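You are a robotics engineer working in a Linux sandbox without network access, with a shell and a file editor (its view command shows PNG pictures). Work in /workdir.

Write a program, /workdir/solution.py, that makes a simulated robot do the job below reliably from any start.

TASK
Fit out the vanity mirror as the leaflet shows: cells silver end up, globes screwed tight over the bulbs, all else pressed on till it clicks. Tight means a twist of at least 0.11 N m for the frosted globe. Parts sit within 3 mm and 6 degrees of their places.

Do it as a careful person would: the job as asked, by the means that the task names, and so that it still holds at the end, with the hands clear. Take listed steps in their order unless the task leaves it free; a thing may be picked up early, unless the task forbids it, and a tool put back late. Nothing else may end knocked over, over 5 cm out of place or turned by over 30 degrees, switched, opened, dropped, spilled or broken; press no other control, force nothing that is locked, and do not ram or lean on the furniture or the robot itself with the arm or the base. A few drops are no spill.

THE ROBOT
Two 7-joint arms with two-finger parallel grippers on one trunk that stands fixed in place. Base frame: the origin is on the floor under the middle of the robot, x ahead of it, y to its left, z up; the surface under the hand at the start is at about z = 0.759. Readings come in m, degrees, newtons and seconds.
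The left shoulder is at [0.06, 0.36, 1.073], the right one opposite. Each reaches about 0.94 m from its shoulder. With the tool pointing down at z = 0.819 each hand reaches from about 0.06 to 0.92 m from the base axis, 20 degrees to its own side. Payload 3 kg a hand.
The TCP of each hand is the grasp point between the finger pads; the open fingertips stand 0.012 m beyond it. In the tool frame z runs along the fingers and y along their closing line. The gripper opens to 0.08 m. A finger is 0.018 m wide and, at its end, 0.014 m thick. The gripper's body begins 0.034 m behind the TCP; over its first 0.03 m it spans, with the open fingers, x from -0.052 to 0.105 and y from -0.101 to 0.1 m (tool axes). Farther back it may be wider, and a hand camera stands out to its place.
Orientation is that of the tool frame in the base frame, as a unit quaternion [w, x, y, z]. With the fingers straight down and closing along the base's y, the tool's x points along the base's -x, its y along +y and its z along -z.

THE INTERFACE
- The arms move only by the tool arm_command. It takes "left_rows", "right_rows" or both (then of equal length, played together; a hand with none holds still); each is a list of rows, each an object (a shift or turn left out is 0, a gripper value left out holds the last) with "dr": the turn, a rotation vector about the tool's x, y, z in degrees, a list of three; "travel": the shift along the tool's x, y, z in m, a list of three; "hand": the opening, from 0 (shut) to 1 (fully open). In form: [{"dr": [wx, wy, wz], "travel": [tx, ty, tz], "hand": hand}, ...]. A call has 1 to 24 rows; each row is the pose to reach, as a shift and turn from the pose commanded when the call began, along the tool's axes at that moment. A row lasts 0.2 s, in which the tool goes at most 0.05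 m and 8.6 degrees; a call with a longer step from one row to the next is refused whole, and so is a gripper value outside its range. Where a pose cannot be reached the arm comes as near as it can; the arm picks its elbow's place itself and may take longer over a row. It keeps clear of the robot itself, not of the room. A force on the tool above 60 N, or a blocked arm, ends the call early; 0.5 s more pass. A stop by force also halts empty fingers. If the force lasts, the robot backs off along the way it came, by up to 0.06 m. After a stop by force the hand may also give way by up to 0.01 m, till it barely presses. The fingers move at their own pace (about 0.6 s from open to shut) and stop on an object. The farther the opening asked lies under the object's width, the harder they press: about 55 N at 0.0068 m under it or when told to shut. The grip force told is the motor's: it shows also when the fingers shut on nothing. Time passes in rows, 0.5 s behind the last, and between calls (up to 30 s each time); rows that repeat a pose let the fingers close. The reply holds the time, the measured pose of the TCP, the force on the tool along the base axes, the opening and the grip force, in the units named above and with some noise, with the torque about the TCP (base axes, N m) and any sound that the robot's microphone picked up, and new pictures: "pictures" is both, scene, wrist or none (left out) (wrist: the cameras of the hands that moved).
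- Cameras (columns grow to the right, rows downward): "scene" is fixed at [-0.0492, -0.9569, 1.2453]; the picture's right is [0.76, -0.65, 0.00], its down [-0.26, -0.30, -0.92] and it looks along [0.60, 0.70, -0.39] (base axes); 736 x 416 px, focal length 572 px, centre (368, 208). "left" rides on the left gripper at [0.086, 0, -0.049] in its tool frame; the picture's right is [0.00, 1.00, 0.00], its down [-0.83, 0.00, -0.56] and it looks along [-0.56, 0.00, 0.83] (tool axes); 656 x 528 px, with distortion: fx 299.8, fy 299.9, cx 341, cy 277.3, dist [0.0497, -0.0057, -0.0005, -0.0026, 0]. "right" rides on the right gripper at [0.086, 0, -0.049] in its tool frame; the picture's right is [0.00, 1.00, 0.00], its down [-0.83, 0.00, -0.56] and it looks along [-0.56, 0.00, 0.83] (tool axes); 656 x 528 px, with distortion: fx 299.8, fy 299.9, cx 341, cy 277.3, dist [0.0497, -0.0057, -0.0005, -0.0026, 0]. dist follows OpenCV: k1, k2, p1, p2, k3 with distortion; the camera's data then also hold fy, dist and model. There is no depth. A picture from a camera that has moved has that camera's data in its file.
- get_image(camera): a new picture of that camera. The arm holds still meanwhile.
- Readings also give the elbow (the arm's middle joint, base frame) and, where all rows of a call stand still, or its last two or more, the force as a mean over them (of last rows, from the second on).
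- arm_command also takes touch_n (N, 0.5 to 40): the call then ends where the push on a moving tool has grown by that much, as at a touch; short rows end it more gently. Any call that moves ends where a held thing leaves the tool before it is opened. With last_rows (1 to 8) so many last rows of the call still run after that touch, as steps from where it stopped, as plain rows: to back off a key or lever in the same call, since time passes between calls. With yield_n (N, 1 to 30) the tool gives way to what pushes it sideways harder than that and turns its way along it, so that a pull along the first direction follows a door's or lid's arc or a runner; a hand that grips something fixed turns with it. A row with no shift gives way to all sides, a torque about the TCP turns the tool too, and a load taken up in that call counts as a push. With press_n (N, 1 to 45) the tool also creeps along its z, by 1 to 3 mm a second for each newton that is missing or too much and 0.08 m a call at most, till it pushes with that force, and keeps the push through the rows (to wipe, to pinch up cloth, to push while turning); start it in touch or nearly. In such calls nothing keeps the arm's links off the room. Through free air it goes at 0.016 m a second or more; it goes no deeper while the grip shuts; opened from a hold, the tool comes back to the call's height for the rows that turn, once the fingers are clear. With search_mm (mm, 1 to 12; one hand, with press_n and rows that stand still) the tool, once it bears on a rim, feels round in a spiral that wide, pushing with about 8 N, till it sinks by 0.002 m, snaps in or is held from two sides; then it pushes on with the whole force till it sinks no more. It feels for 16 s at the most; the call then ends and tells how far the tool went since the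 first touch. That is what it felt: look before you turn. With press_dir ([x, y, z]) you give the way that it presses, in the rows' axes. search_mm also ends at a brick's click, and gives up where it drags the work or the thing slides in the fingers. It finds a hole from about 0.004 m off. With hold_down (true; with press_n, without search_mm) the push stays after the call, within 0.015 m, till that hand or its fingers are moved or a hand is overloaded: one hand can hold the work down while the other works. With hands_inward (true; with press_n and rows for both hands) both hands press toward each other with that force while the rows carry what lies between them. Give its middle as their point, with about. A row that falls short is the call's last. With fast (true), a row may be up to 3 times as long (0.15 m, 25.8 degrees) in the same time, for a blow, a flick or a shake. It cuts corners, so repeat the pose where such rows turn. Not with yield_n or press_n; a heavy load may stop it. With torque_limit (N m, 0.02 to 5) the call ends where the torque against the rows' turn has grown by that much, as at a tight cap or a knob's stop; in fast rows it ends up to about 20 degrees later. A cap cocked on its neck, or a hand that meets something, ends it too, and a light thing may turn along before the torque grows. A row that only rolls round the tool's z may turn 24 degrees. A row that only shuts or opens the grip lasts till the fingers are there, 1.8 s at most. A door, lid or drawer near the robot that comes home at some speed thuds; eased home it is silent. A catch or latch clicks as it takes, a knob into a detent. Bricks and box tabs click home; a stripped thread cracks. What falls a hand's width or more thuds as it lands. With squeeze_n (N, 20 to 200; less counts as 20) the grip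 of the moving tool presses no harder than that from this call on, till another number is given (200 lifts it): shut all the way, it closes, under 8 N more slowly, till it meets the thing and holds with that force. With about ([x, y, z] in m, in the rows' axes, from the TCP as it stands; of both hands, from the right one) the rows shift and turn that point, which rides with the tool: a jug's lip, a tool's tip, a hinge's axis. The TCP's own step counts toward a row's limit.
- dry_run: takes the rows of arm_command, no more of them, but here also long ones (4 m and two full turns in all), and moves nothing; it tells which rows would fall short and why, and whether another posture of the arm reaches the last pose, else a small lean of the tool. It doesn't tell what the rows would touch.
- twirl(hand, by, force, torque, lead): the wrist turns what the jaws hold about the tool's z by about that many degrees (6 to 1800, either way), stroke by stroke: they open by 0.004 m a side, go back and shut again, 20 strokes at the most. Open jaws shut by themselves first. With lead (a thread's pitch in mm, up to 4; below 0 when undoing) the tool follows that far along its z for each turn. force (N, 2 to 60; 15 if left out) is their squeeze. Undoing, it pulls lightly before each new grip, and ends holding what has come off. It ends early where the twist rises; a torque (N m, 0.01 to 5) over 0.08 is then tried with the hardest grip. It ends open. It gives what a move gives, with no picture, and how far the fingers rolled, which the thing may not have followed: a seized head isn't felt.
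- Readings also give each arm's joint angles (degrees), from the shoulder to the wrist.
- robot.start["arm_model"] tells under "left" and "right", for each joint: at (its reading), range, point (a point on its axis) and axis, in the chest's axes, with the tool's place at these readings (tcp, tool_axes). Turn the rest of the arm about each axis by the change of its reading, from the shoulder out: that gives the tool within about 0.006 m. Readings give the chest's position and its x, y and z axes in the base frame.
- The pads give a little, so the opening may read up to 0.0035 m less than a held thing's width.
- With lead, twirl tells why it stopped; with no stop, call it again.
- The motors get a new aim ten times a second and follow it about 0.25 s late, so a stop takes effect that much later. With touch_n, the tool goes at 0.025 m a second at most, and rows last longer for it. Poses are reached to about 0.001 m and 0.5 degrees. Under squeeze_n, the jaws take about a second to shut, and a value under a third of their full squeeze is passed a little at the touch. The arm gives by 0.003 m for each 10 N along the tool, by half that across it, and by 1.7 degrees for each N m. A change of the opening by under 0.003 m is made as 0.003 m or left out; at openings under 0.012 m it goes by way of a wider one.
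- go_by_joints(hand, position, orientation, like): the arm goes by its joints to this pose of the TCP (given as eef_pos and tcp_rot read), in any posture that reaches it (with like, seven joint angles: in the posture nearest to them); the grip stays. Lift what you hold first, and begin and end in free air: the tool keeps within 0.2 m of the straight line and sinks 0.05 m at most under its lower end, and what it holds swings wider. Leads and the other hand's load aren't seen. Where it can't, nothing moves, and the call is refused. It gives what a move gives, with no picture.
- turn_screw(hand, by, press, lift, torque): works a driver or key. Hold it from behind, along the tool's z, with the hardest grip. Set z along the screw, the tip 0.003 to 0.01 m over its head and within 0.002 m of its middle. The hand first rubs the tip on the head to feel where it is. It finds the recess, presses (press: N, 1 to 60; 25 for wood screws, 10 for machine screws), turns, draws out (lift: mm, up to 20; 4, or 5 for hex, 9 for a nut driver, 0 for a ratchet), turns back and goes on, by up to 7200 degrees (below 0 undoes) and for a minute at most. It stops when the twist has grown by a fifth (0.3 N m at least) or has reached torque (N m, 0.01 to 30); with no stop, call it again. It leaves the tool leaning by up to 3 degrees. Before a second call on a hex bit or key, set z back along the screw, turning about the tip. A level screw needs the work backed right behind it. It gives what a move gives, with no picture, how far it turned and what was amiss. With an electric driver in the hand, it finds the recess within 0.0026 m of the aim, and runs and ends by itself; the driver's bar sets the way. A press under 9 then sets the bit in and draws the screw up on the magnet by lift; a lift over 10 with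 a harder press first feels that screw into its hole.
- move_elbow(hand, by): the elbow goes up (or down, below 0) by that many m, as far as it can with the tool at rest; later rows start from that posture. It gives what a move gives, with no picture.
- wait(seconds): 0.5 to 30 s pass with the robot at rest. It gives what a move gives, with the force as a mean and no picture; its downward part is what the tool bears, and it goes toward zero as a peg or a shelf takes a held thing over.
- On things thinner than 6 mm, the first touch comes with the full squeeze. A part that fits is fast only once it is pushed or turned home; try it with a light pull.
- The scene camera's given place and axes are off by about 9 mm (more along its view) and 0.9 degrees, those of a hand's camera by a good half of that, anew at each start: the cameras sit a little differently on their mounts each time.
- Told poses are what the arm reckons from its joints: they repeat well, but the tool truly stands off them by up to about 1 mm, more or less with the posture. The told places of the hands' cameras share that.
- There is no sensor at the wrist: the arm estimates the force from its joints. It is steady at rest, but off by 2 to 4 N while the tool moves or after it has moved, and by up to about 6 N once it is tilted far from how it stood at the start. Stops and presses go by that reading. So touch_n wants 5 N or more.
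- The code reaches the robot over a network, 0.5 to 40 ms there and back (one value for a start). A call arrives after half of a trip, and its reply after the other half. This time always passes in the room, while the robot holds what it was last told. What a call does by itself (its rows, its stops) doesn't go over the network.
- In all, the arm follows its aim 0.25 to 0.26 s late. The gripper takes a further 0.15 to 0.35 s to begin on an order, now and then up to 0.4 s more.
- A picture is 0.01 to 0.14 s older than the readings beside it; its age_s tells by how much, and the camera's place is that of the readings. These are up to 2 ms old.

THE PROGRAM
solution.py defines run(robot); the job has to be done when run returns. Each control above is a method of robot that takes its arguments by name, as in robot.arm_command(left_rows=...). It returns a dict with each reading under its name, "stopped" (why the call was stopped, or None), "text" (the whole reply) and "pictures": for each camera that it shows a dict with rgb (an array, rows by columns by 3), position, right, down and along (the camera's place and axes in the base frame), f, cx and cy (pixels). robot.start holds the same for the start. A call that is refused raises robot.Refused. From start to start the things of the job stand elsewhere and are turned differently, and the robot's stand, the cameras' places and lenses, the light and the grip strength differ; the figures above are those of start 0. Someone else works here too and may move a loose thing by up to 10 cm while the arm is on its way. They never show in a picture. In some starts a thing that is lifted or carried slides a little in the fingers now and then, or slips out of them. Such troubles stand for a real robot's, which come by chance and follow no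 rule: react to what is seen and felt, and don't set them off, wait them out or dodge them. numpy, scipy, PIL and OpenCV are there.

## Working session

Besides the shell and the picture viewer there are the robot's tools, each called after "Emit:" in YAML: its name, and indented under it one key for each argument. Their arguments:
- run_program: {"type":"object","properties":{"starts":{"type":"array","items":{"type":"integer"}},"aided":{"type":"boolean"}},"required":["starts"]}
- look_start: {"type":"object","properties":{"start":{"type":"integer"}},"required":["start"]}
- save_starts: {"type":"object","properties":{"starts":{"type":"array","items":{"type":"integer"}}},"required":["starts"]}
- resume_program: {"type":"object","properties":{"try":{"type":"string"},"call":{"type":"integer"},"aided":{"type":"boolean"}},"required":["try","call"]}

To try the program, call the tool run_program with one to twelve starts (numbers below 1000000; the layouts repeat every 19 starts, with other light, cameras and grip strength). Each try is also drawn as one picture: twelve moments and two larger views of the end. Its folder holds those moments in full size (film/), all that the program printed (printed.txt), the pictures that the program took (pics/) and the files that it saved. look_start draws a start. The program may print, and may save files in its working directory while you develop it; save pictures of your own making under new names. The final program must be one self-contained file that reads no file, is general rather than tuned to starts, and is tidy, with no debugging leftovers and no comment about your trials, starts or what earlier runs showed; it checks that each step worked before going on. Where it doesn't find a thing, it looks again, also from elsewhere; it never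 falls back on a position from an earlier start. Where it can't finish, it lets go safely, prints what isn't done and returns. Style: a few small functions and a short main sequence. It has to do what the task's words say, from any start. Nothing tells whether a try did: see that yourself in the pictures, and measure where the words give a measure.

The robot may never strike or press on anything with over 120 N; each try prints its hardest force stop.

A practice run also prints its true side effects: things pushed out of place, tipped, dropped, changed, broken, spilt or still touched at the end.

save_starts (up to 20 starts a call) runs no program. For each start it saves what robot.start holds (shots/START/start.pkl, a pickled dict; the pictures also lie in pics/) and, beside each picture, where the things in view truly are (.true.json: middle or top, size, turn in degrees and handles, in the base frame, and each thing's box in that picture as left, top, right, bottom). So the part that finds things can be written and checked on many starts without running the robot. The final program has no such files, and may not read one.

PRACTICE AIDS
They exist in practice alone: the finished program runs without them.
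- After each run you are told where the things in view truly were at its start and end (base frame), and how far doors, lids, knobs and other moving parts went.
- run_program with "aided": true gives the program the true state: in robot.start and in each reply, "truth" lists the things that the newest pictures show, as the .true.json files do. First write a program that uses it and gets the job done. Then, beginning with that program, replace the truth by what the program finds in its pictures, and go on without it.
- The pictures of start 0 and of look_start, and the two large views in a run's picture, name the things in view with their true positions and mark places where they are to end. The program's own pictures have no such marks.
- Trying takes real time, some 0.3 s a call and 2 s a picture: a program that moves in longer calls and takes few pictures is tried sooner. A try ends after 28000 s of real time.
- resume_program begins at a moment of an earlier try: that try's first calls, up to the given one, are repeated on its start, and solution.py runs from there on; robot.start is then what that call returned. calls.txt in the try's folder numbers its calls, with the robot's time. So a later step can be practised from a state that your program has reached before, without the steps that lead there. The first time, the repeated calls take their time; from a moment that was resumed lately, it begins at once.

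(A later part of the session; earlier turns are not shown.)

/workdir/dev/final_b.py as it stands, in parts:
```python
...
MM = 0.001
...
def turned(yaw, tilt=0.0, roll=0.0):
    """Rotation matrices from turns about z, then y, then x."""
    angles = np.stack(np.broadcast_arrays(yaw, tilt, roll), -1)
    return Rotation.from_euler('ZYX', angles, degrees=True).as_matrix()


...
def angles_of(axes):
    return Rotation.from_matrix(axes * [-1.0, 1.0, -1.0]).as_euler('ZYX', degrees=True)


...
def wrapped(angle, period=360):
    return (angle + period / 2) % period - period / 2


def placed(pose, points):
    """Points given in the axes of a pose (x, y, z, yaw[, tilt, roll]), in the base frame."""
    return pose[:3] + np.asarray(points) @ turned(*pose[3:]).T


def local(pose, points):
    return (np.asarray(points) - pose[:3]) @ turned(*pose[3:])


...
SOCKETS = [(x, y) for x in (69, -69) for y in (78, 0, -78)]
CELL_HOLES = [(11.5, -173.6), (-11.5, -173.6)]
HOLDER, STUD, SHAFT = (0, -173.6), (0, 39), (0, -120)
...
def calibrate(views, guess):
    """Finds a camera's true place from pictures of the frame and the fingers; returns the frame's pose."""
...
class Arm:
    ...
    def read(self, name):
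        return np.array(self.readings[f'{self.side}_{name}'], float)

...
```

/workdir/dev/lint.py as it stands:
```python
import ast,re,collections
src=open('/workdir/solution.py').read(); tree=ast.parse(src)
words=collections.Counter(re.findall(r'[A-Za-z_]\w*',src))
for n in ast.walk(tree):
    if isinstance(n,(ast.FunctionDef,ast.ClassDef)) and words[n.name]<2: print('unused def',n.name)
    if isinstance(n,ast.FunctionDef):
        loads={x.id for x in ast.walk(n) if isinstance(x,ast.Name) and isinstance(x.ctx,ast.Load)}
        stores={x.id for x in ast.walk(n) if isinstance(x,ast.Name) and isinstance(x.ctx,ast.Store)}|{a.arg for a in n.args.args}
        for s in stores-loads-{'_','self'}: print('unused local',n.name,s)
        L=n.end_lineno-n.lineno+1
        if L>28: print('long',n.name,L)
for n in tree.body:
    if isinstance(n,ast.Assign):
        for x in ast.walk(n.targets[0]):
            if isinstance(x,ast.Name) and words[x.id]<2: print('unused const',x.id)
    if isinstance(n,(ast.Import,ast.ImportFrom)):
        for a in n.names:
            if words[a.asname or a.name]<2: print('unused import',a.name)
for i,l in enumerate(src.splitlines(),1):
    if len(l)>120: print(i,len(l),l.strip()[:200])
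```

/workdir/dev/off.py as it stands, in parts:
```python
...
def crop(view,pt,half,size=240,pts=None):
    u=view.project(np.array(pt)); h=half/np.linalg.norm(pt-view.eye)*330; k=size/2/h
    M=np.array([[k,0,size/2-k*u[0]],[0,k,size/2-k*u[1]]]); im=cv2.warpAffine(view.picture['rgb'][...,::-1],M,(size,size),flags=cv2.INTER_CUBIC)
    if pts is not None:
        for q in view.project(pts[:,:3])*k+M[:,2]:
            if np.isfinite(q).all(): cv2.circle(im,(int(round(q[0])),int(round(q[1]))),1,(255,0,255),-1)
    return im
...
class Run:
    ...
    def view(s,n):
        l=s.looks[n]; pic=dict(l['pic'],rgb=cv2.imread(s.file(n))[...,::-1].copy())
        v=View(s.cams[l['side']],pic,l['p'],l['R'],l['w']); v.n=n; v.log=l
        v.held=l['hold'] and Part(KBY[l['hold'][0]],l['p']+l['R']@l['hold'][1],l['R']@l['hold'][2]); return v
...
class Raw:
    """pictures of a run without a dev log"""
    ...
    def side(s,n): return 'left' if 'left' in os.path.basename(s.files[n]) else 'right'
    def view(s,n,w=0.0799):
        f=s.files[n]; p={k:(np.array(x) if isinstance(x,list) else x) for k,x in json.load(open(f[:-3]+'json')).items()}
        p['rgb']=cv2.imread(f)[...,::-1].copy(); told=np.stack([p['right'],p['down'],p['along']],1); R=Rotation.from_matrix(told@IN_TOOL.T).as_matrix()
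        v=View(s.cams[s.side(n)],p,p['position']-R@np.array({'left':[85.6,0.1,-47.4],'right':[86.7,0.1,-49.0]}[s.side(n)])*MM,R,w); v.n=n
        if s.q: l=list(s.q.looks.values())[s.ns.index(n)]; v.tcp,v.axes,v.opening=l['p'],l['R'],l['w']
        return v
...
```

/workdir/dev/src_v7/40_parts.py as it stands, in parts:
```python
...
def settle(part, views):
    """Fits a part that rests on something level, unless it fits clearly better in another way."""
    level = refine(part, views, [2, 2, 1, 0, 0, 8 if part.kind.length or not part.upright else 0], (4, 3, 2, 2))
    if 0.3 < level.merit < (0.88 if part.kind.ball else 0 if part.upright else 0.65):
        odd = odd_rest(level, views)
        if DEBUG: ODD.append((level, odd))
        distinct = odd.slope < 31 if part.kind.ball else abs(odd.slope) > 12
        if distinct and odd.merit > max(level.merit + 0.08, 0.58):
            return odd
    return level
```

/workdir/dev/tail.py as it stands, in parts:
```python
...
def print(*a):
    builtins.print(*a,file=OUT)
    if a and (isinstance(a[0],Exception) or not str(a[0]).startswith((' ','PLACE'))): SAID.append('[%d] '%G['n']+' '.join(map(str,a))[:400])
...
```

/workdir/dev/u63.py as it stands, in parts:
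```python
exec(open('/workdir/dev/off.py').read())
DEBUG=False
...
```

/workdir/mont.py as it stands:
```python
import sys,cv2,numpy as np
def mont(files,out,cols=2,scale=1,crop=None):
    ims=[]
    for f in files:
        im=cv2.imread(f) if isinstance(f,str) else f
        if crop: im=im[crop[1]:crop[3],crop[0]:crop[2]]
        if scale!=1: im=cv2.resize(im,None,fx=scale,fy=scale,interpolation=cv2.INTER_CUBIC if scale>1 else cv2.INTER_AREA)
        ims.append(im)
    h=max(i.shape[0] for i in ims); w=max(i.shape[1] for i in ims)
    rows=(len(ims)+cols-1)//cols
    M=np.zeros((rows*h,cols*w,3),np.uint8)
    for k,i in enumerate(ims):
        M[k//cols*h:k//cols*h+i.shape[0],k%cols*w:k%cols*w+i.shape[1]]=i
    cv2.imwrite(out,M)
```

Emit:
run_program:
  starts: [83,84,85,86,88,90,91,92,93,94,95,106]

```text
start 83: the program ran to its end; ended at 2285 s after 938 calls; force stops 0; side effects: none; picture: runs/046_start83/film.png
truly, at the start (base frame, m): vanity mirror frame middle [0.567, 0.286, 0.787], turned -89.0 degrees; battery cell middle [0.537, 0.746, 0.792], turned -59.0 degrees; battery cell middle [0.624, 0.632, 0.797], turned 71.0 degrees; small bulb middle [0.492, 0.644, 0.779], turned 18.0 degrees; small bulb middle [0.532, 0.019, 0.779], turned -67.0 degrees; small bulb middle [0.541, 0.478, 0.779], turned -77.0 degrees; small bulb middle [0.655, -0.106, 0.779], turned 157.0 degrees; small bulb middle [0.639, 0.579, 0.779], turned 123.0 degrees; small bulb middle [0.485, 0.081, 0.774], turned 149.0 degrees; frosted globe middle [0.55, 0.671, 0.792], turned -81.0 degrees; frosted globe middle [0.58, 0.068, 0.792], turned -87.0 degrees; frosted globe middle [0.562, 0.592, 0.792], turned -81.0 degrees; frosted globe middle [0.583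, -0.011, 0.792], turned -87.0 degrees; frosted globe middle [0.574, 0.513, 0.792], turned -81.0 degrees; frosted globe middle [0.587, -0.091, 0.792], turned -87.0 degrees; battery cover middle [0.636, 0.523, 0.784], turned -81.0 degrees
truly, at the end (base frame, m): vanity mirror frame middle [0.567, 0.285, 0.787], turned -89.0 degrees; frosted globe middle [0.637, 0.249, 0.812], turned 139.0 degrees; frosted globe middle [0.498, 0.325, 0.812], turned 163.0 degrees; frosted globe middle [0.635, 0.405, 0.812], turned 89.0 degrees; frosted globe middle [0.636, 0.327, 0.812], turned 123.0 degrees; frosted globe middle [0.497, 0.403, 0.812], turned 79.0 degrees; frosted globe middle [0.499, 0.247, 0.812], turned -158.0 degrees; battery cover middle [0.569, 0.153, 0.813], turned -89.0 degrees; dimmer knob middle [0.568, 0.206, 0.799], turned -117.0 degrees; magnifying mirror middle [0.566, 0.365, 0.798], turned -7.0 degrees; vanity mirror leaflet middle [0.606, -0.366, 0.9], turned -87.0 degrees
truly, parts that move: brush washer button slides from 0 (shut) to 4 (open) mm: -0 at the start, -0 to -0 on the way, -0 at the end; hair clip drawer slides from 0 (shut) to 343 (open) mm: 54.3 at the start, 54.3 to 54.3 on the way, 54.3 at the end; brush washer disc turns from 0 (shut) to 360 (open) degrees: 0 at the start, 0 to 0 on the way, 0 at the end; first brown hair claw jaw turns from 0 (shut) to 40 (open) degrees: -0 at the start, -0 to -0 on the way, -0 at the end; pencil drawer slides from 0 (shut) to 343 (open) mm: 40.8 at the start, 40.8 to 40.8 on the way, 40.8 at the end; compact drawer slides from 0 (shut) to 343 (open) mm: 0 at the start, 0 to 0 on the way, 0 at the end
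the fingers did not shut on the bulb
the mirror is fitted out

start 84: the program ran to its end; ended at 2418 s after 1066 calls; force stops 0; side effects: none; picture: runs/046_start84/film.png
truly, at the start (base frame, m): vanity mirror frame middle [0.518, 0.264, 0.78], turned -87.0 degrees; battery cell middle [0.568, 0.674, 0.791], turned 170.0 degrees; battery cell middle [0.567, 0.568, 0.791], turned -88.0 degrees; small bulb middle [0.582, 0.719, 0.767], turned 7.0 degrees; small bulb middle [0.612, -0.021, 0.772], turned 178.0 degrees; small bulb middle [0.629, 0.51, 0.767], turned 71.0 degrees; small bulb middle [0.43, 0.054, 0.767], turned -97.0 degrees; small bulb middle [0.436, 0.542, 0.772], turned -6.0 degrees; small bulb middle [0.597, -0.015, 0.772], turned -11.0 degrees; frosted globe middle [0.475, 0.721, 0.78], turned 173.0 degrees; frosted globe middle [0.476, -0.065, 0.785], turned 93.0 degrees; frosted globe middle [0.504, 0.576, 0.785], turned -88.0 degrees; frosted globe middle [0.481, 0.02, 0.785], turned 74.0 degrees; frosted globe middle [0.507, 0.496, 0.785], turned -88.0 degrees; frosted globe middle [0.535, -0.115, 0.785], turned -92.0 degrees; battery cover middle [0.569, 0.498, 0.777], turned -88.0 degrees
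truly, at the end (base frame, m): vanity mirror frame middle [0.519, 0.264, 0.78], turned -87.0 degrees; frosted globe middle [0.452, 0.223, 0.805], turned 93.0 degrees; frosted globe middle [0.582, 0.386, 0.805], turned -25.0 degrees; frosted globe middle [0.59, 0.23, 0.805], turned 132.0 degrees; frosted globe middle [0.448, 0.301, 0.805], turned -23.0 degrees; frosted globe middle [0.444, 0.379, 0.805], turned 111.0 degrees; frosted globe middle [0.586, 0.308, 0.805], turned 131.0 degrees; battery cover middle [0.526, 0.131, 0.807], turned -87.0 degrees; dimmer knob middle [0.523, 0.185, 0.792], turned -83.0 degrees; magnifying mirror middle [0.515, 0.344, 0.791], turned -12.0 degrees; vanity mirror leaflet middle [0.532, -0.394, 0.893], turned -90.0 degrees; left bulb tray middle [0.513, 0.577, 0.77], turned -88.0 degrees
the hand met something on its way to the bulb
the mirror is fitted out

start 85: the program ran to its end; ended at 2268 s after 1032 calls; force stops 0; side effects: none; picture: runs/046_start85/film.png
truly, at the start (base frame, m): vanity mirror frame middle [0.512, 0.235, 0.783], turned -79.0 degrees; battery cell middle [0.483, 0.595, 0.793], turned -79.0 degrees; battery cell middle [0.494, 0.536, 0.793], turned -79.0 degrees; small bulb middle [0.347, 0.624, 0.774], turned 148.0 degrees; small bulb middle [0.476, -0.155, 0.769], turned -100.0 degrees; small bulb middle [0.554, 0.557, 0.769], turned -76.0 degrees; small bulb middle [0.461, -0.03, 0.769], turned -104.0 degrees; small bulb middle [0.383, 0.493, 0.774], turned -153.0 degrees; small bulb middle [0.467, -0.08, 0.769], turned 120.0 degrees; frosted globe middle [0.489, 0.643, 0.787], turned 90.0 degrees; frosted globe middle [0.55, 0.015, 0.787], turned -79.0 degrees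; frosted globe middle [0.432, 0.534, 0.787], turned -79.0 degrees; frosted globe middle [0.638, -0.022, 0.787], turned -159.0 degrees; frosted globe middle [0.447, 0.456, 0.787], turned -79.0 degrees; frosted globe middle [0.58, -0.143, 0.787], turned -79.0 degrees; battery cover middle [0.508, 0.468, 0.78], turned -79.0 degrees
truly, at the end (base frame, m): vanity mirror frame middle [0.513, 0.234, 0.783], turned -79.0 degrees; frosted globe middle [0.422, 0.337, 0.807], turned -60.0 degrees; frosted globe middle [0.572, 0.288, 0.807], turned 51.0 degrees; frosted globe middle [0.557, 0.364, 0.807], turned 91.0 degrees; frosted globe middle [0.437, 0.261, 0.807], turned 52.0 degrees; frosted globe middle [0.588, 0.211, 0.807], turned 160.0 degrees; frosted globe middle [0.452, 0.184, 0.807], turned -159.0 degrees; battery cover middle [0.539, 0.104, 0.809], turned -79.0 degrees; dimmer knob middle [0.528, 0.157, 0.794], turned -158.0 degrees; magnifying mirror middle [0.497, 0.312, 0.793], turned 1.0 degrees; left bulb tray middle [0.44, 0.536, 0.772], turned -79.0 degrees; vanity mirror leaflet middle [0.637, -0.411, 0.895], turned -78.0 degrees
the mirror is fitted out

start 86: the program ran to its end; ended at 2414 s after 1091 calls; force stops 0; side effects: none; picture: runs/046_start86/film.png
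truly, at the start (base frame, m): vanity mirror frame middle [0.588, 0.159, 0.771], turned -100.0 degrees; battery cell middle [0.686, 0.566, 0.781], turned 73.0 degrees; battery cell middle [0.665, 0.446, 0.781], turned -97.0 degrees; small bulb middle [0.732, 0.572, 0.758], turned -52.0 degrees; small bulb middle [0.665, -0.039, 0.758], turned -98.0 degrees; small bulb middle [0.535, 0.449, 0.763], turned 139.0 degrees; small bulb middle [0.603, -0.267, 0.763], turned 66.0 degrees; small bulb middle [0.554, 0.426, 0.763], turned -112.0 degrees; small bulb middle [0.442, -0.142, 0.758], turned 39.0 degrees; frosted globe middle [0.614, 0.543, 0.776], turned -97.0 degrees; frosted globe middle [0.548, -0.078, 0.776], turned -98.0 degrees; frosted globe middle [0.604, 0.464, 0.776], turned -97.0 degrees; frosted globe middle [0.538, -0.158, 0.776], turned -98.0 degrees; frosted globe middle [0.594, 0.385, 0.776], turned -97.0 degrees; frosted globe middle [0.47, -0.2, 0.776], turned 33.0 degrees; battery cover middle [0.656, 0.377, 0.768], turned -97.0 degrees
truly, at the end (base frame, m): vanity mirror frame middle [0.59, 0.159, 0.771], turned -100.0 degrees; frosted globe middle [0.542, 0.288, 0.796], turned 101.0 degrees; frosted globe middle [0.651, 0.111, 0.796], turned -169.0 degrees; frosted globe middle [0.529, 0.211, 0.796], turned 103.0 degrees; frosted globe middle [0.665, 0.188, 0.796], turned 163.0 degrees; frosted globe middle [0.516, 0.135, 0.796], turned 153.0 degrees; frosted globe middle [0.678, 0.265, 0.796], turned -34.0 degrees; battery cover middle [0.567, 0.029, 0.797], turned -99.0 degrees; dimmer knob middle [0.576, 0.081, 0.783], turned -126.0 degrees; magnifying mirror middle [0.604, 0.238, 0.782], turned -91.0 degrees; vanity mirror leaflet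 middle [0.491, -0.515, 0.884], turned -97.0 degrees
the magnifying mirror is not where it was seen
the left arm was stopped: stopped in row 2 (left hand): the held thing left the tool; the commanded pose is now the measured one
the bulb slipped out of the fingers
the mirror is fitted out

start 88: the program ran to its end; ended at 2921 s after 1258 calls; force stops 0; side effects: none; picture: runs/046_start88/film.png
truly, at the start (base frame, m): vanity mirror frame middle [0.535, 0.058, 0.789], turned -96.0 degrees; battery cell middle [0.643, 0.422, 0.799], turned -96.0 degrees; battery cell middle [0.637, 0.362, 0.799], turned -96.0 degrees; small bulb middle [0.498, 0.5, 0.775], turned -97.0 degrees; small bulb middle [0.588, -0.136, 0.78], turned -133.0 degrees; small bulb middle [0.608, 0.237, 0.775], turned -166.0 degrees; small bulb middle [0.582, -0.355, 0.78], turned 123.0 degrees; small bulb middle [0.686, 0.39, 0.775], turned 76.0 degrees; small bulb middle [0.418, -0.231, 0.775], turned 61.0 degrees; frosted globe middle [0.584, 0.458, 0.793], turned -96.0 degrees; frosted globe middle [0.521, -0.159, 0.793], turned -96.0 degrees; frosted globe middle [0.576, 0.378, 0.793], turned -96.0 degrees; frosted globe middle [0.513, -0.238, 0.793], turned -96.0 degrees; frosted globe middle [0.468, 0.307, 0.788], turned 174.0 degrees; frosted globe middle [0.505, -0.318, 0.793], turned -96.0 degrees; battery cover middle [0.63, 0.293, 0.786], turned -96.0 degrees
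truly, at the end (base frame, m): vanity mirror frame middle [0.535, 0.057, 0.789], turned -96.0 degrees; frosted globe middle [0.478, 0.182, 0.813], turned 86.0 degrees; frosted globe middle [0.6, 0.013, 0.813], turned -163.0 degrees; frosted globe middle [0.607, 0.091, 0.813], turned 54.0 degrees; frosted globe middle [0.615, 0.168, 0.813], turned 131.0 degrees; frosted globe middle [0.47, 0.105, 0.813], turned 25.0 degrees; frosted globe middle [0.462, 0.027, 0.813], turned -180.0 degrees; battery cover middle [0.521, -0.075, 0.815], turned -96.0 degrees; dimmer knob middle [0.527, -0.022, 0.8], turned -9.0 degrees; magnifying mirror middle [0.542, 0.136, 0.799], turned 165.0 degrees; vanity mirror leaflet middle [0.481, -0.597, 0.901], turned -95.0 degrees
the fingers did not shut on the bulb
the fingers did not shut on the bulb
the fingers did not shut on the bulb
the fingers did not shut on the bulb
the fingers did not shut on the bulb
the mirror is fitted out

start 90: the program ran to its end; ended at 2239 s after 1084 calls; force stops 0; side effects: none; picture: runs/046_start90/film.png
truly, at the start (base frame, m): vanity mirror frame middle [0.64, 0.173, 0.789], turned -92.0 degrees; battery cell middle [0.711, 0.539, 0.799], turned -89.0 degrees; battery cell middle [0.712, 0.479, 0.799], turned -89.0 degrees; small bulb middle [0.595, 0.593, 0.781], turned -85.0 degrees; small bulb middle [0.532, -0.155, 0.775], turned 67.0 degrees; small bulb middle [0.594, 0.429, 0.78], turned -133.0 degrees; small bulb middle [0.699, -0.132, 0.78], turned -60.0 degrees; small bulb middle [0.545, 0.387, 0.775], turned -87.0 degrees; small bulb middle [0.588, -0.19, 0.78], turned 45.0 degrees; frosted globe middle [0.649, 0.568, 0.794], turned -89.0 degrees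; frosted globe middle [0.533, -0.033, 0.789], turned 14.0 degrees; frosted globe middle [0.65, 0.488, 0.794], turned -89.0 degrees; frosted globe middle [0.638, -0.144, 0.794], turned -88.0 degrees; frosted globe middle [0.651, 0.408, 0.794], turned -89.0 degrees; frosted globe middle [0.64, -0.224, 0.794], turned -88.0 degrees; battery cover middle [0.713, 0.409, 0.786], turned -89.0 degrees
truly, at the end (base frame, m): vanity mirror frame middle [0.641, 0.17, 0.789], turned -92.0 degrees; frosted globe middle [0.576, 0.291, 0.814], turned 101.0 degrees; frosted globe middle [0.573, 0.213, 0.814], turned -156.0 degrees; frosted globe middle [0.711, 0.209, 0.814], turned 61.0 degrees; frosted globe middle [0.708, 0.131, 0.814], turned -170.0 degrees; frosted globe middle [0.714, 0.287, 0.814], turned 91.0 degrees; frosted globe middle [0.57, 0.135, 0.814], turned -159.0 degrees; battery cover middle [0.636, 0.038, 0.815], turned -91.0 degrees; dimmer knob middle [0.638, 0.091, 0.801], turned -8.0 degrees; magnifying mirror middle [0.643, 0.25, 0.799], turned -49.0 degrees; vanity mirror leaflet middle [0.626, -0.5, 0.902], turned -91.0 degrees
the mirror is fitted out

start 91: the program ran to its end; ended at 2910 s after 1372 calls; force stops 0; side effects: none; picture: runs/046_start91/film.png
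truly, at the start (base frame, m): vanity mirror frame middle [0.601, 0.11, 0.781], turned -91.0 degrees; battery cell middle [0.659, 0.469, 0.791], turned -91.0 degrees; battery cell middle [0.658, 0.409, 0.791], turned -91.0 degrees; small bulb middle [0.671, 0.509, 0.773], turned -171.0 degrees; small bulb middle [0.654, -0.083, 0.773], turned -21.0 degrees; small bulb middle [0.71, 0.424, 0.768], turned -117.0 degrees; small bulb middle [0.561, -0.226, 0.773], turned 111.0 degrees; small bulb middle [0.672, 0.286, 0.768], turned 77.0 degrees; small bulb middle [0.563, -0.291, 0.773], turned 17.0 degrees; frosted globe middle [0.486, 0.504, 0.781], turned -1.0 degrees; frosted globe middle [0.626, -0.11, 0.786], turned -96.0 degrees; frosted globe middle [0.596, 0.42, 0.786], turned -91.0 degrees; frosted globe middle [0.618, -0.19, 0.786], turned -96.0 degrees; frosted globe middle [0.595, 0.34, 0.786], turned -91.0 degrees; frosted globe middle [0.61, -0.269, 0.786], turned -96.0 degrees; battery cover middle [0.657, 0.339, 0.778], turned -91.0 degrees
truly, at the end (base frame, m): vanity mirror frame middle [0.6, 0.109, 0.781], turned -91.0 degrees; frosted globe middle [0.531, 0.151, 0.806], turned -170.0 degrees; frosted globe middle [0.668, 0.072, 0.806], turned 144.0 degrees; frosted globe middle [0.669, 0.15, 0.806], turned 70.0 degrees; frosted globe middle [0.67, 0.228, 0.806], turned 136.0 degrees; frosted globe middle [0.532, 0.229, 0.806], turned 120.0 degrees; frosted globe middle [0.53, 0.073, 0.806], turned 154.0 degrees; battery cover middle [0.598, -0.023, 0.807], turned -91.0 degrees; dimmer knob middle [0.599, 0.03, 0.793], turned 170.0 degrees; magnifying mirror middle [0.601, 0.189, 0.792], turned 175.0 degrees; vanity mirror leaflet middle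 [0.593, -0.555, 0.894], turned -91.0 degrees
truly, parts that move: brush washer button slides from 0 (shut) to 4 (open) mm: -0 at the start, -0 to -0 on the way, -0 at the end; brush washer disc turns from 0 (shut) to 360 (open) degrees: 0 at the start, 0 to 0 on the way, 0 at the end; hair clip drawer slides from 0 (shut) to 343 (open) mm: 0 at the start, 0 to 0 on the way, 0 at the end; pencil drawer slides from 0 (shut) to 343 (open) mm: 64.7 at the start, 64.7 to 64.7 on the way, 64.7 at the end; compact drawer slides from 0 (shut) to 343 (open) mm: 0 at the start, 0 to 0 on the way, 0 at the end
the left arm was stopped: stopped in row 10 (left hand): the held thing left the tool; the commanded pose is now the measured one
the cell slipped out of the fingers
the hand met something on its way to the knob
the knob is not where it was seen
the knob is not where it was seen
the knob is not where it was seen
the mirror is fitted out

start 92: the program ran to its end; ended at 2549 s after 1091 calls; force stops 0; side effects: none; picture: runs/046_start92/film.png
truly, at the start (base frame, m): vanity mirror frame middle [0.531, 0.274, 0.787], turned -90.0 degrees; battery cell middle [0.58, 0.671, 0.798], turned 102.0 degrees; battery cell middle [0.586, 0.582, 0.798], turned -87.0 degrees; small bulb middle [0.596, 0.703, 0.779], turned 86.0 degrees; small bulb middle [0.462, -0.134, 0.774], turned -98.0 degrees; small bulb middle [0.419, 0.566, 0.774], turned 48.0 degrees; small bulb middle [0.503, -0.078, 0.779], turned -80.0 degrees; small bulb middle [0.571, 0.481, 0.779], turned -88.0 degrees; small bulb middle [0.623, -0.008, 0.779], turned -169.0 degrees; frosted globe middle [0.458, 0.644, 0.792], turned 59.0 degrees; frosted globe middle [0.567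, 0.052, 0.792], turned -89.0 degrees; frosted globe middle [0.523, 0.589, 0.792], turned -87.0 degrees; frosted globe middle [0.568, -0.028, 0.792], turned -89.0 degrees; frosted globe middle [0.527, 0.509, 0.792], turned -87.0 degrees; frosted globe middle [0.57, -0.108, 0.792], turned -89.0 degrees; battery cover middle [0.589, 0.512, 0.784], turned -87.0 degrees
truly, at the end (base frame, m): vanity mirror frame middle [0.53, 0.273, 0.787], turned -90.0 degrees; frosted globe middle [0.598, 0.392, 0.812], turned -61.0 degrees; frosted globe middle [0.461, 0.235, 0.812], turned -169.0 degrees; frosted globe middle [0.599, 0.314, 0.812], turned 153.0 degrees; frosted globe middle [0.599, 0.236, 0.812], turned -169.0 degrees; frosted globe middle [0.461, 0.313, 0.812], turned 123.0 degrees; frosted globe middle [0.46, 0.391, 0.812], turned 171.0 degrees; battery cover middle [0.531, 0.14, 0.814], turned -90.0 degrees; dimmer knob middle [0.531, 0.194, 0.799], turned -8.0 degrees; magnifying mirror middle [0.529, 0.353, 0.798], turned -138.0 degrees; vanity mirror leaflet middle [0.556, -0.387, 0.9], turned -85.0 degrees
the hand met something on its way to the cover
the hand met something on its way to the cover
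no cover can be taken
the hand met something on its way to the cover
the mirror is fitted out

start 93: the program ran to its end; ended at 2755 s after 1175 calls; force stops 0; side effects: none; picture: runs/046_start93/film.png
truly, at the start (base frame, m): vanity mirror frame middle [0.499, 0.172, 0.785], turned -80.0 degrees; battery cell middle [0.543, 0.564, 0.795], turned 121.0 degrees; battery cell middle [0.565, 0.461, 0.795], turned -51.0 degrees; small bulb middle [0.522, -0.258, 0.776], turned -97.0 degrees; small bulb middle [0.392, 0.36, 0.771], turned 98.0 degrees; small bulb middle [0.61, -0.03, 0.776], turned -175.0 degrees; small bulb middle [0.427, 0.419, 0.776], turned -56.0 degrees; small bulb middle [0.488, -0.033, 0.776], turned -76.0 degrees; frosted globe middle [0.469, 0.552, 0.79], turned -80.0 degrees; frosted globe middle [0.549, -0.058, 0.79], turned -82.0 degrees; frosted globe middle [0.483, 0.473, 0.79], turned -80.0 degrees; frosted globe middle [0.561, -0.137, 0.79], turned -82.0 degrees; frosted globe middle [0.497, 0.394, 0.79], turned -80.0 degrees; frosted globe middle [0.65, -0.23, 0.79], turned -107.0 degrees; battery cover middle [0.558, 0.405, 0.782], turned -80.0 degrees; dimmer knob middle [0.611, -0.104, 0.778], turned 7.0 degrees
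truly, at the end (base frame, m): vanity mirror frame middle [0.498, 0.172, 0.785], turned -79.0 degrees; frosted globe middle [0.558, 0.225, 0.81], turned 70.0 degrees; frosted globe middle [0.423, 0.2, 0.81], turned 98.0 degrees; frosted globe middle [0.544, 0.302, 0.81], turned 91.0 degrees; frosted globe middle [0.573, 0.148, 0.81], turned -161.0 degrees; frosted globe middle [0.408, 0.276, 0.81], turned 131.0 degrees; frosted globe middle [0.437, 0.123, 0.81], turned 163.0 degrees; battery cover middle [0.522, 0.042, 0.811], turned 101.0 degrees; dimmer knob middle [0.513, 0.094, 0.797], turned 37.0 degrees; magnifying mirror middle [0.483, 0.251, 0.795], turned -142.0 degrees; left bulb tray middle [0.49, 0.474, 0.775], turned -80.0 degrees; vanity mirror leaflet middle [0.608, -0.494, 0.898], turned -81.0 degrees
the fingers did not shut on the bulb
the fingers did not shut on the bulb
the fingers did not shut on the bulb
the right arm was stopped: stopped in row 2 (right hand): the held thing left the tool; the commanded pose is now the measured one
the bulb slipped out of the fingers
the left arm cannot change its posture: it found no way there; nothing moved
the mirror is fitted out

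start 94: the program ran to its end; ended at 2338 s after 1085 calls; force stops 0; side effects: none; picture: runs/046_start94/film.png
truly, at the start (base frame, m): vanity mirror frame middle [0.596, 0.13, 0.78], turned -87.0 degrees; battery cell middle [0.657, 0.534, 0.791], turned -179.0 degrees; battery cell middle [0.641, 0.429, 0.791], turned -87.0 degrees; small bulb middle [0.658, -0.162, 0.772], turned 27.0 degrees; small bulb middle [0.665, 0.411, 0.772], turned 30.0 degrees; small bulb middle [0.706, -0.043, 0.767], turned -170.0 degrees; small bulb middle [0.484, 0.314, 0.767], turned 69.0 degrees; small bulb middle [0.682, -0.287, 0.772], turned 141.0 degrees; frosted globe middle [0.575, 0.515, 0.785], turned -87.0 degrees; frosted globe middle [0.61, -0.105, 0.785], turned -86.0 degrees; frosted globe middle [0.579, 0.436, 0.785], turned -87.0 degrees; frosted globe middle [0.616, -0.184, 0.785], turned -86.0 degrees; frosted globe middle [0.583, 0.356, 0.785], turned -87.0 degrees; frosted globe middle [0.621, -0.264, 0.785], turned -86.0 degrees; battery cover middle [0.645, 0.359, 0.777], turned -87.0 degrees; dimmer knob middle [0.558, -0.17, 0.773], turned 158.0 degrees
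truly, at the end (base frame, m): vanity mirror frame middle [0.596, 0.13, 0.78], turned -87.0 degrees; frosted globe middle [0.663, 0.175, 0.805], turned 62.0 degrees; frosted globe middle [0.525, 0.167, 0.805], turned 174.0 degrees; frosted globe middle [0.667, 0.097, 0.805], turned 153.0 degrees; frosted globe middle [0.659, 0.253, 0.805], turned 144.0 degrees; frosted globe middle [0.521, 0.245, 0.805], turned 124.0 degrees; frosted globe middle [0.53, 0.089, 0.805], turned -17.0 degrees; battery cover middle [0.604, -0.002, 0.807], turned -87.0 degrees; dimmer knob middle [0.601, 0.051, 0.792], turned 178.0 degrees; magnifying mirror middle [0.592, 0.21, 0.791], turned -7.0 degrees
truly, parts that move: brush washer button slides from 0 (shut) to 4 (open) mm: -0 at the start, -0 to -0 on the way, -0 at the end; pencil drawer slides from 0 (shut) to 343 (open) mm: 0 at the start, 0 to 0 on the way, 0 at the end
the hand met something on its way to the bulb
the mirror is fitted out

start 95: the program ran to its end; ended at 2214 s after 1015 calls; force stops 0; side effects: none; picture: runs/046_start95/film.png
truly, at the start (base frame, m): vanity mirror frame middle [0.581, 0.14, 0.779], turned -87.0 degrees; battery cell middle [0.48, 0.555, 0.789], turned 54.0 degrees; battery cell middle [0.598, 0.43, 0.789], turned 81.0 degrees; small bulb middle [0.674, -0.142, 0.771], turned -76.0 degrees; small bulb middle [0.597, 0.314, 0.766], turned -26.0 degrees; small bulb middle [0.496, -0.042, 0.766], turned 170.0 degrees; small bulb middle [0.509, 0.367, 0.78], turned -87.0 degrees; small bulb middle [0.538, -0.156, 0.771], turned 72.0 degrees; frosted globe middle [0.552, 0.529, 0.784], turned -87.0 degrees; frosted globe middle [0.602, -0.083, 0.784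], turned -88.0 degrees; frosted globe middle [0.556, 0.449, 0.784], turned -87.0 degrees; frosted globe middle [0.605, -0.163, 0.784], turned -88.0 degrees; frosted globe middle [0.561, 0.37, 0.784], turned -87.0 degrees; frosted globe middle [0.572, -0.265, 0.784], turned 13.0 degrees; battery cover middle [0.622, 0.373, 0.776], turned -87.0 degrees; dimmer knob middle [0.546, -0.198, 0.772], turned -134.0 degrees
truly, at the end (base frame, m): vanity mirror frame middle [0.583, 0.141, 0.779], turned -87.0 degrees; frosted globe middle [0.654, 0.108, 0.804], turned 143.0 degrees; frosted globe middle [0.508, 0.257, 0.804], turned 154.0 degrees; frosted globe middle [0.512, 0.179, 0.804], turned 112.0 degrees; frosted globe middle [0.646, 0.263, 0.804], turned 142.0 degrees; frosted globe middle [0.65, 0.185, 0.804], turned 73.0 degrees; frosted globe middle [0.516, 0.101, 0.804], turned -67.0 degrees; battery cover middle [0.589, 0.009, 0.805], turned -87.0 degrees; dimmer knob middle [0.587, 0.062, 0.791], turned -94.0 degrees; magnifying mirror middle [0.579, 0.221, 0.79], turned 172.0 degrees; vanity mirror leaflet middle [0.618, -0.524, 0.892], turned -87.0 degrees; left bulb tray middle [0.564, 0.45, 0.769], turned -87.0 degrees
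truly, parts that move: brush washer button slides from 0 (shut) to 4 (open) mm: -0 at the start, -0 to -0 on the way, -0 at the end; brush washer disc turns from 0 (shut) to 360 (open) degrees: 0 at the start, 0 to 0 on the way, 0 at the end; pencil drawer slides from 0 (shut) to 343 (open) mm: 0 at the start, 0 to 0 on the way, 0 at the end
the fingers did not shut on the bulb
the mirror is fitted out

start 106: the program ran to its end; ended at 2311 s after 1106 calls; force stops 0; side effects: none; picture: runs/046_start106/film.png
truly, at the start (base frame, m): vanity mirror frame middle [0.612, 0.205, 0.778], turned -95.0 degrees; battery cell middle [0.707, 0.572, 0.789], turned -96.0 degrees; battery cell middle [0.701, 0.512, 0.789], turned -96.0 degrees; small bulb middle [0.714, 0.621, 0.77], turned -1.0 degrees; small bulb middle [0.519, 0.006, 0.77], turned -19.0 degrees; small bulb middle [0.715, 0.477, 0.77], turned 132.0 degrees; small bulb middle [0.695, 0.007, 0.765], turned -91.0 degrees; small bulb middle [0.602, 0.38, 0.765], turned 136.0 degrees; small bulb middle [0.693, -0.066, 0.765], turned -95.0 degrees; frosted globe middle [0.649, 0.608, 0.783], turned -96.0 degrees; frosted globe middle [0.571, -0.016, 0.783], turned -92.0 degrees; frosted globe middle [0.64, 0.528, 0.783], turned -96.0 degrees; frosted globe middle [0.569, -0.096, 0.783], turned -92.0 degrees; frosted globe middle [0.632, 0.449, 0.783], turned -96.0 degrees; frosted globe middle [0.566, -0.176, 0.783], turned -92.0 degrees; battery cover middle [0.694, 0.442, 0.775], turned -96.0 degrees
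truly, at the end (base frame, m): vanity mirror frame middle [0.608, 0.205, 0.778], turned -94.0 degrees; frosted globe middle [0.675, 0.163, 0.803], turned 108.0 degrees; frosted globe middle [0.537, 0.173, 0.803], turned -174.0 degrees; frosted globe middle [0.686, 0.319, 0.803], turned 75.0 degrees; frosted globe middle [0.548, 0.329, 0.803], turned 159.0 degrees; frosted globe middle [0.543, 0.251, 0.803], turned 115.0 degrees; frosted globe middle [0.68, 0.241, 0.803], turned 121.0 degrees; battery cover middle [0.599, 0.073, 0.805], turned -94.0 degrees; dimmer knob middle [0.603, 0.126, 0.79], turned -111.0 degrees; magnifying mirror middle [0.614, 0.285, 0.789], turned -141.0 degrees; vanity mirror leaflet middle [0.526, -0.46, 0.891], turned -96.0 degrees
the globe is not where it was seen
the globe does not go into its place
the mirror is fitted out
```

```bash
cd /workdir && cat > dev/u64.py <<'EOF'
exec(open('/workdir/dev/off.py').read())
DEBUG=False
# frame(x,y,z,turn) ; 6 globes ; cover(+turn) ; knob ; mirror   (mm, copied from the run's reply)
E={83:"567 285 787 -89;637 249 812,498 325 812,635 405 812,636 327 812,497 403 812,499 247 812;569 153 813 -89;568 206 799;566 365 798",
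84:"519 264 780 -87;452 223 805,582 386 805,590 230 805,448 301 805,444 379 805,586 308 805;526 131 807 -87;523 185 792;515 344 791",
85:"513 234 783 -79;422 337 807,572 288 807,557 364 807,437 261 807,588 211 807,452 184 807;539 104 809 -79;528 157 794;497 312 793",
86:"590 159 771 -100;542 288 796,651 111 796,529 211 796,665 188 796,516 135 796,678 265 796;567 29 797 -99;576 81 783;604 238 782",
88:"535 57 789 -96;478 182 813,600 13 813,607 91 813,615 168 813,470 105 813,462 27 813;521 -75 815 -96;527 -22 800;542 136 799",
90:"641 170 789 -92;576 291 814,573 213 814,711 209 814,708 131 814,714 287 814,570 135 814;636 38 815 -91;638 91 801;643 250 799",
91:"600 109 781 -91;531 151 806,668 72 806,669 150 806,670 228 806,532 229 806,530 73 806;598 -23 807 -91;599 30 793;601 189 792",
92:"530 273 787 -90;598 392 812,461 235 812,599 314 812,599 236 812,461 313 812,460 391 812;531 140 814 -90;531 194 799;529 353 798",
93:"498 172 785 -79;558 225 810,423 200 810,544 302 810,573 148 810,408 276 810,437 123 810;522 42 811 101;513 94 797;483 251 795",
94:"596 130 780 -87;663 175 805,525 167 805,667 97 805,659 253 805,521 245 805,530 89 805;604 -2 807 -87;601 51 792;592 210 791",
95:"583 141 779 -87;654 108 804,508 257 804,512 179 804,646 263 804,650 185 804,516 101 804;589 9 805 -87;587 62 791;579 221 790",
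106:"608 205 778 -94;675 163 803,537 173 803,686 319 803,548 329 803,543 251 803,680 241 803;599 73 805 -94;603 126 790;614 285 789"}
rows=[]
for s,e in E.items():
    f,g,c,k,m=[np.array([[float(x) for x in p.split()] for p in q.split(',')]) for q in e.split(';')]
    f=f[0]; pts=np.vstack([g,c[:,:3],k,m]); L=(pts-f[:3])@turned(f[3]+90)+[0,-41,0]
    want=np.array([*SOCKETS,HOLDER,SHAFT,STUD]); d=np.linalg.norm(L[:,None,:2]-want,axis=2)
    print(s,'worst xy %.1f'%d.min(1).max(),'distinct',len(set(d.argmin(1))),'z',L[:,2].astype(int),'cover turn',wrapped(c[0,3]-f[3],180))
    r=Raw('046_start%d'%s); fr=r.calibrate(); V=[r.view(n) for n in r.ns if r.side(n)=='left']; T=[local(fr,v.tcp)/MM for v in V]
    cell=[v for v,t in zip(V,T) if np.linalg.norm(t[:2]-CELL_HOLES[1])<5 and 80<t[2]<100][-1]
    last=[v for v,t in zip(V,T) if np.linalg.norm(t[:2]-SOCKETS[-1])<9 and 80<t[2]<100]
    a=crop(cell,placed(fr,np.r_[HOLDER,18]*MM),0.03,200); b=crop(last[1],placed(fr,[0,0,0]),0.19,200); z=crop(last[-1],placed(fr,[0,0,0]),0.19,200)
    rows.append(np.hstack([cv2.putText(a,str(s),(4,18),0,0.6,(0,255,255),2),cv2.resize(last[1].picture['rgb'][...,::-1],(248,200)),cv2.resize(last[-1].picture['rgb'][...,::-1],(248,200))]))
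cv2.imwrite('v/chk46.png',np.hstack([np.vstack(rows[:6]),np.vstack(rows[6:])]))
EOF
python dev/u64.py; cmp solution.py dev/final_b.py && echo "solution = final_b"; python dev/lint.py
```

```text
83 worst xy 1.1 distinct 9 z [25 25 25 25 25 25 26 12 11] cover turn 0.0
84 worst xy 0.7 distinct 9 z [24 24 24 24 24 24 26 11 10] cover turn 0.0
85 worst xy 1.1 distinct 9 z [24 24 24 24 24 24 26 11 10] cover turn 0.0
86 worst xy 1.0 distinct 9 z [25 25 25 25 25 25 26 12 11] cover turn 1.0
88 worst xy 1.5 distinct 9 z [23 23 23 23 23 23 25 10  9] cover turn 0.0
90 worst xy 0.9 distinct 9 z [25 25 25 25 25 25 26 12 10] cover turn 1.0
91 worst xy 1.6 distinct 9 z [25 25 25 25 25 25 26 12 11] cover turn 0.0
92 worst xy 1.4 distinct 9 z [25 25 25 25 25 25 27 12 11] cover turn 0.0
93 worst xy 1.3 distinct 9 z [25 25 25 25 25 25 26 12 10] cover turn 0.0
94 worst xy 1.1 distinct 9 z [24 24 24 24 24 24 26 11 10] cover turn 0.0
95 worst xy 1.0 distinct 9 z [24 24 24 24 24 24 25 11 10] cover turn 0.0
106 worst xy 1.0 distinct 9 z [25 25 25 25 25 25 27 12 11] cover turn 0.0
solution = final_b
unused def run
```

View /workdir/v/chk46.png

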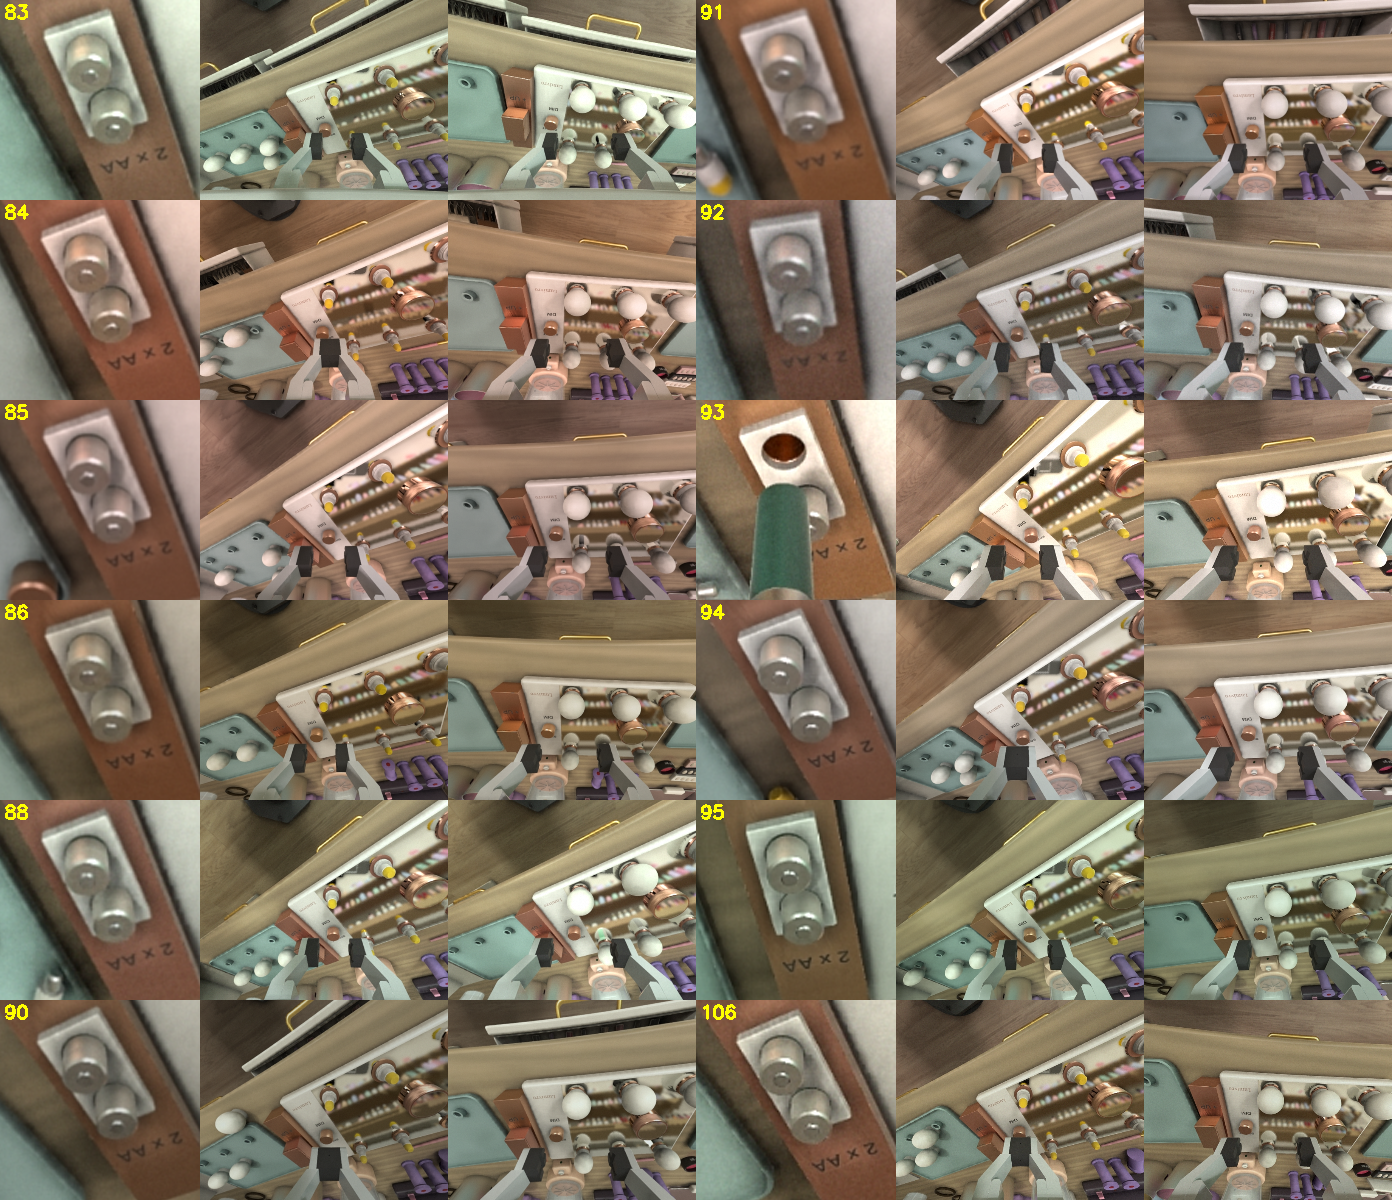

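```bash
cd /workdir && cat > dev/u65.py <<'EOF'
exec(open('/workdir/dev/off.py').read())
DEBUG=False
r=Raw('046_start93'); fr=r.calibrate(); ims=[]
for n in r.ns[:60]:
    if r.side(n)=='left':
        v=r.view(n); t=local(fr,v.tcp)/MM
        if np.linalg.norm(t[:2]-HOLDER)<30 and t[2]<110:
            print(n,t,angles_of(v.axes)); ims.append(cv2.putText(crop(v,placed(fr,np.r_[HOLDER,18]*MM),0.035,170),str(n),(4,18),0,0.6,(0,255,255),2))
cv2.imwrite('v/chk93.png',np.hstack(ims[:9]))
EOF
python dev/u65.py
```

```text
77 [  11.23 -174.09   91.9 ] [-100.22    0.07   -0.03]
79 [  11.21 -173.24   79.76] [-100.2    -0.36    0.04]
94 [  11.05 -173.14   90.09] [-99.72  -0.45   0.31]
111 [ -11.74 -173.02   91.88] [-10.13  -0.32   0.18]
113 [ -12.21 -173.48   80.16] [-10.17   0.1   -0.02]
145 [  -5.17 -176.6    92.7 ] [-10.15   4.53   0.38]
161 [  -0.33 -172.85   93.17] [-169.2    -0.04    0.3 ]
163 [  -0.17 -173.8    52.05] [-169.12   -0.03    0.28]
170 [  -0.42 -172.76   92.05] [-169.12    0.04    0.31]
```

View /workdir/v/chk93.png

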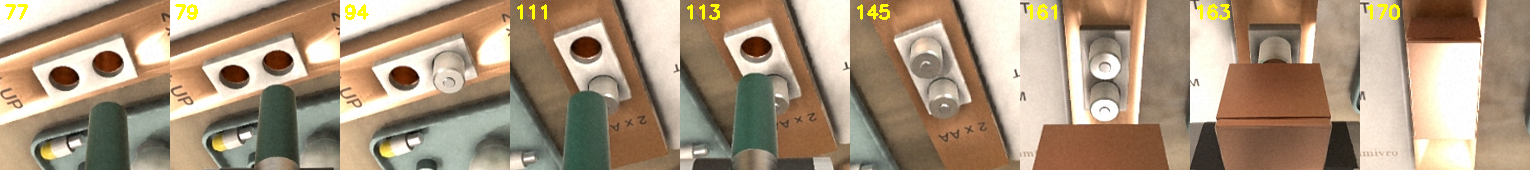

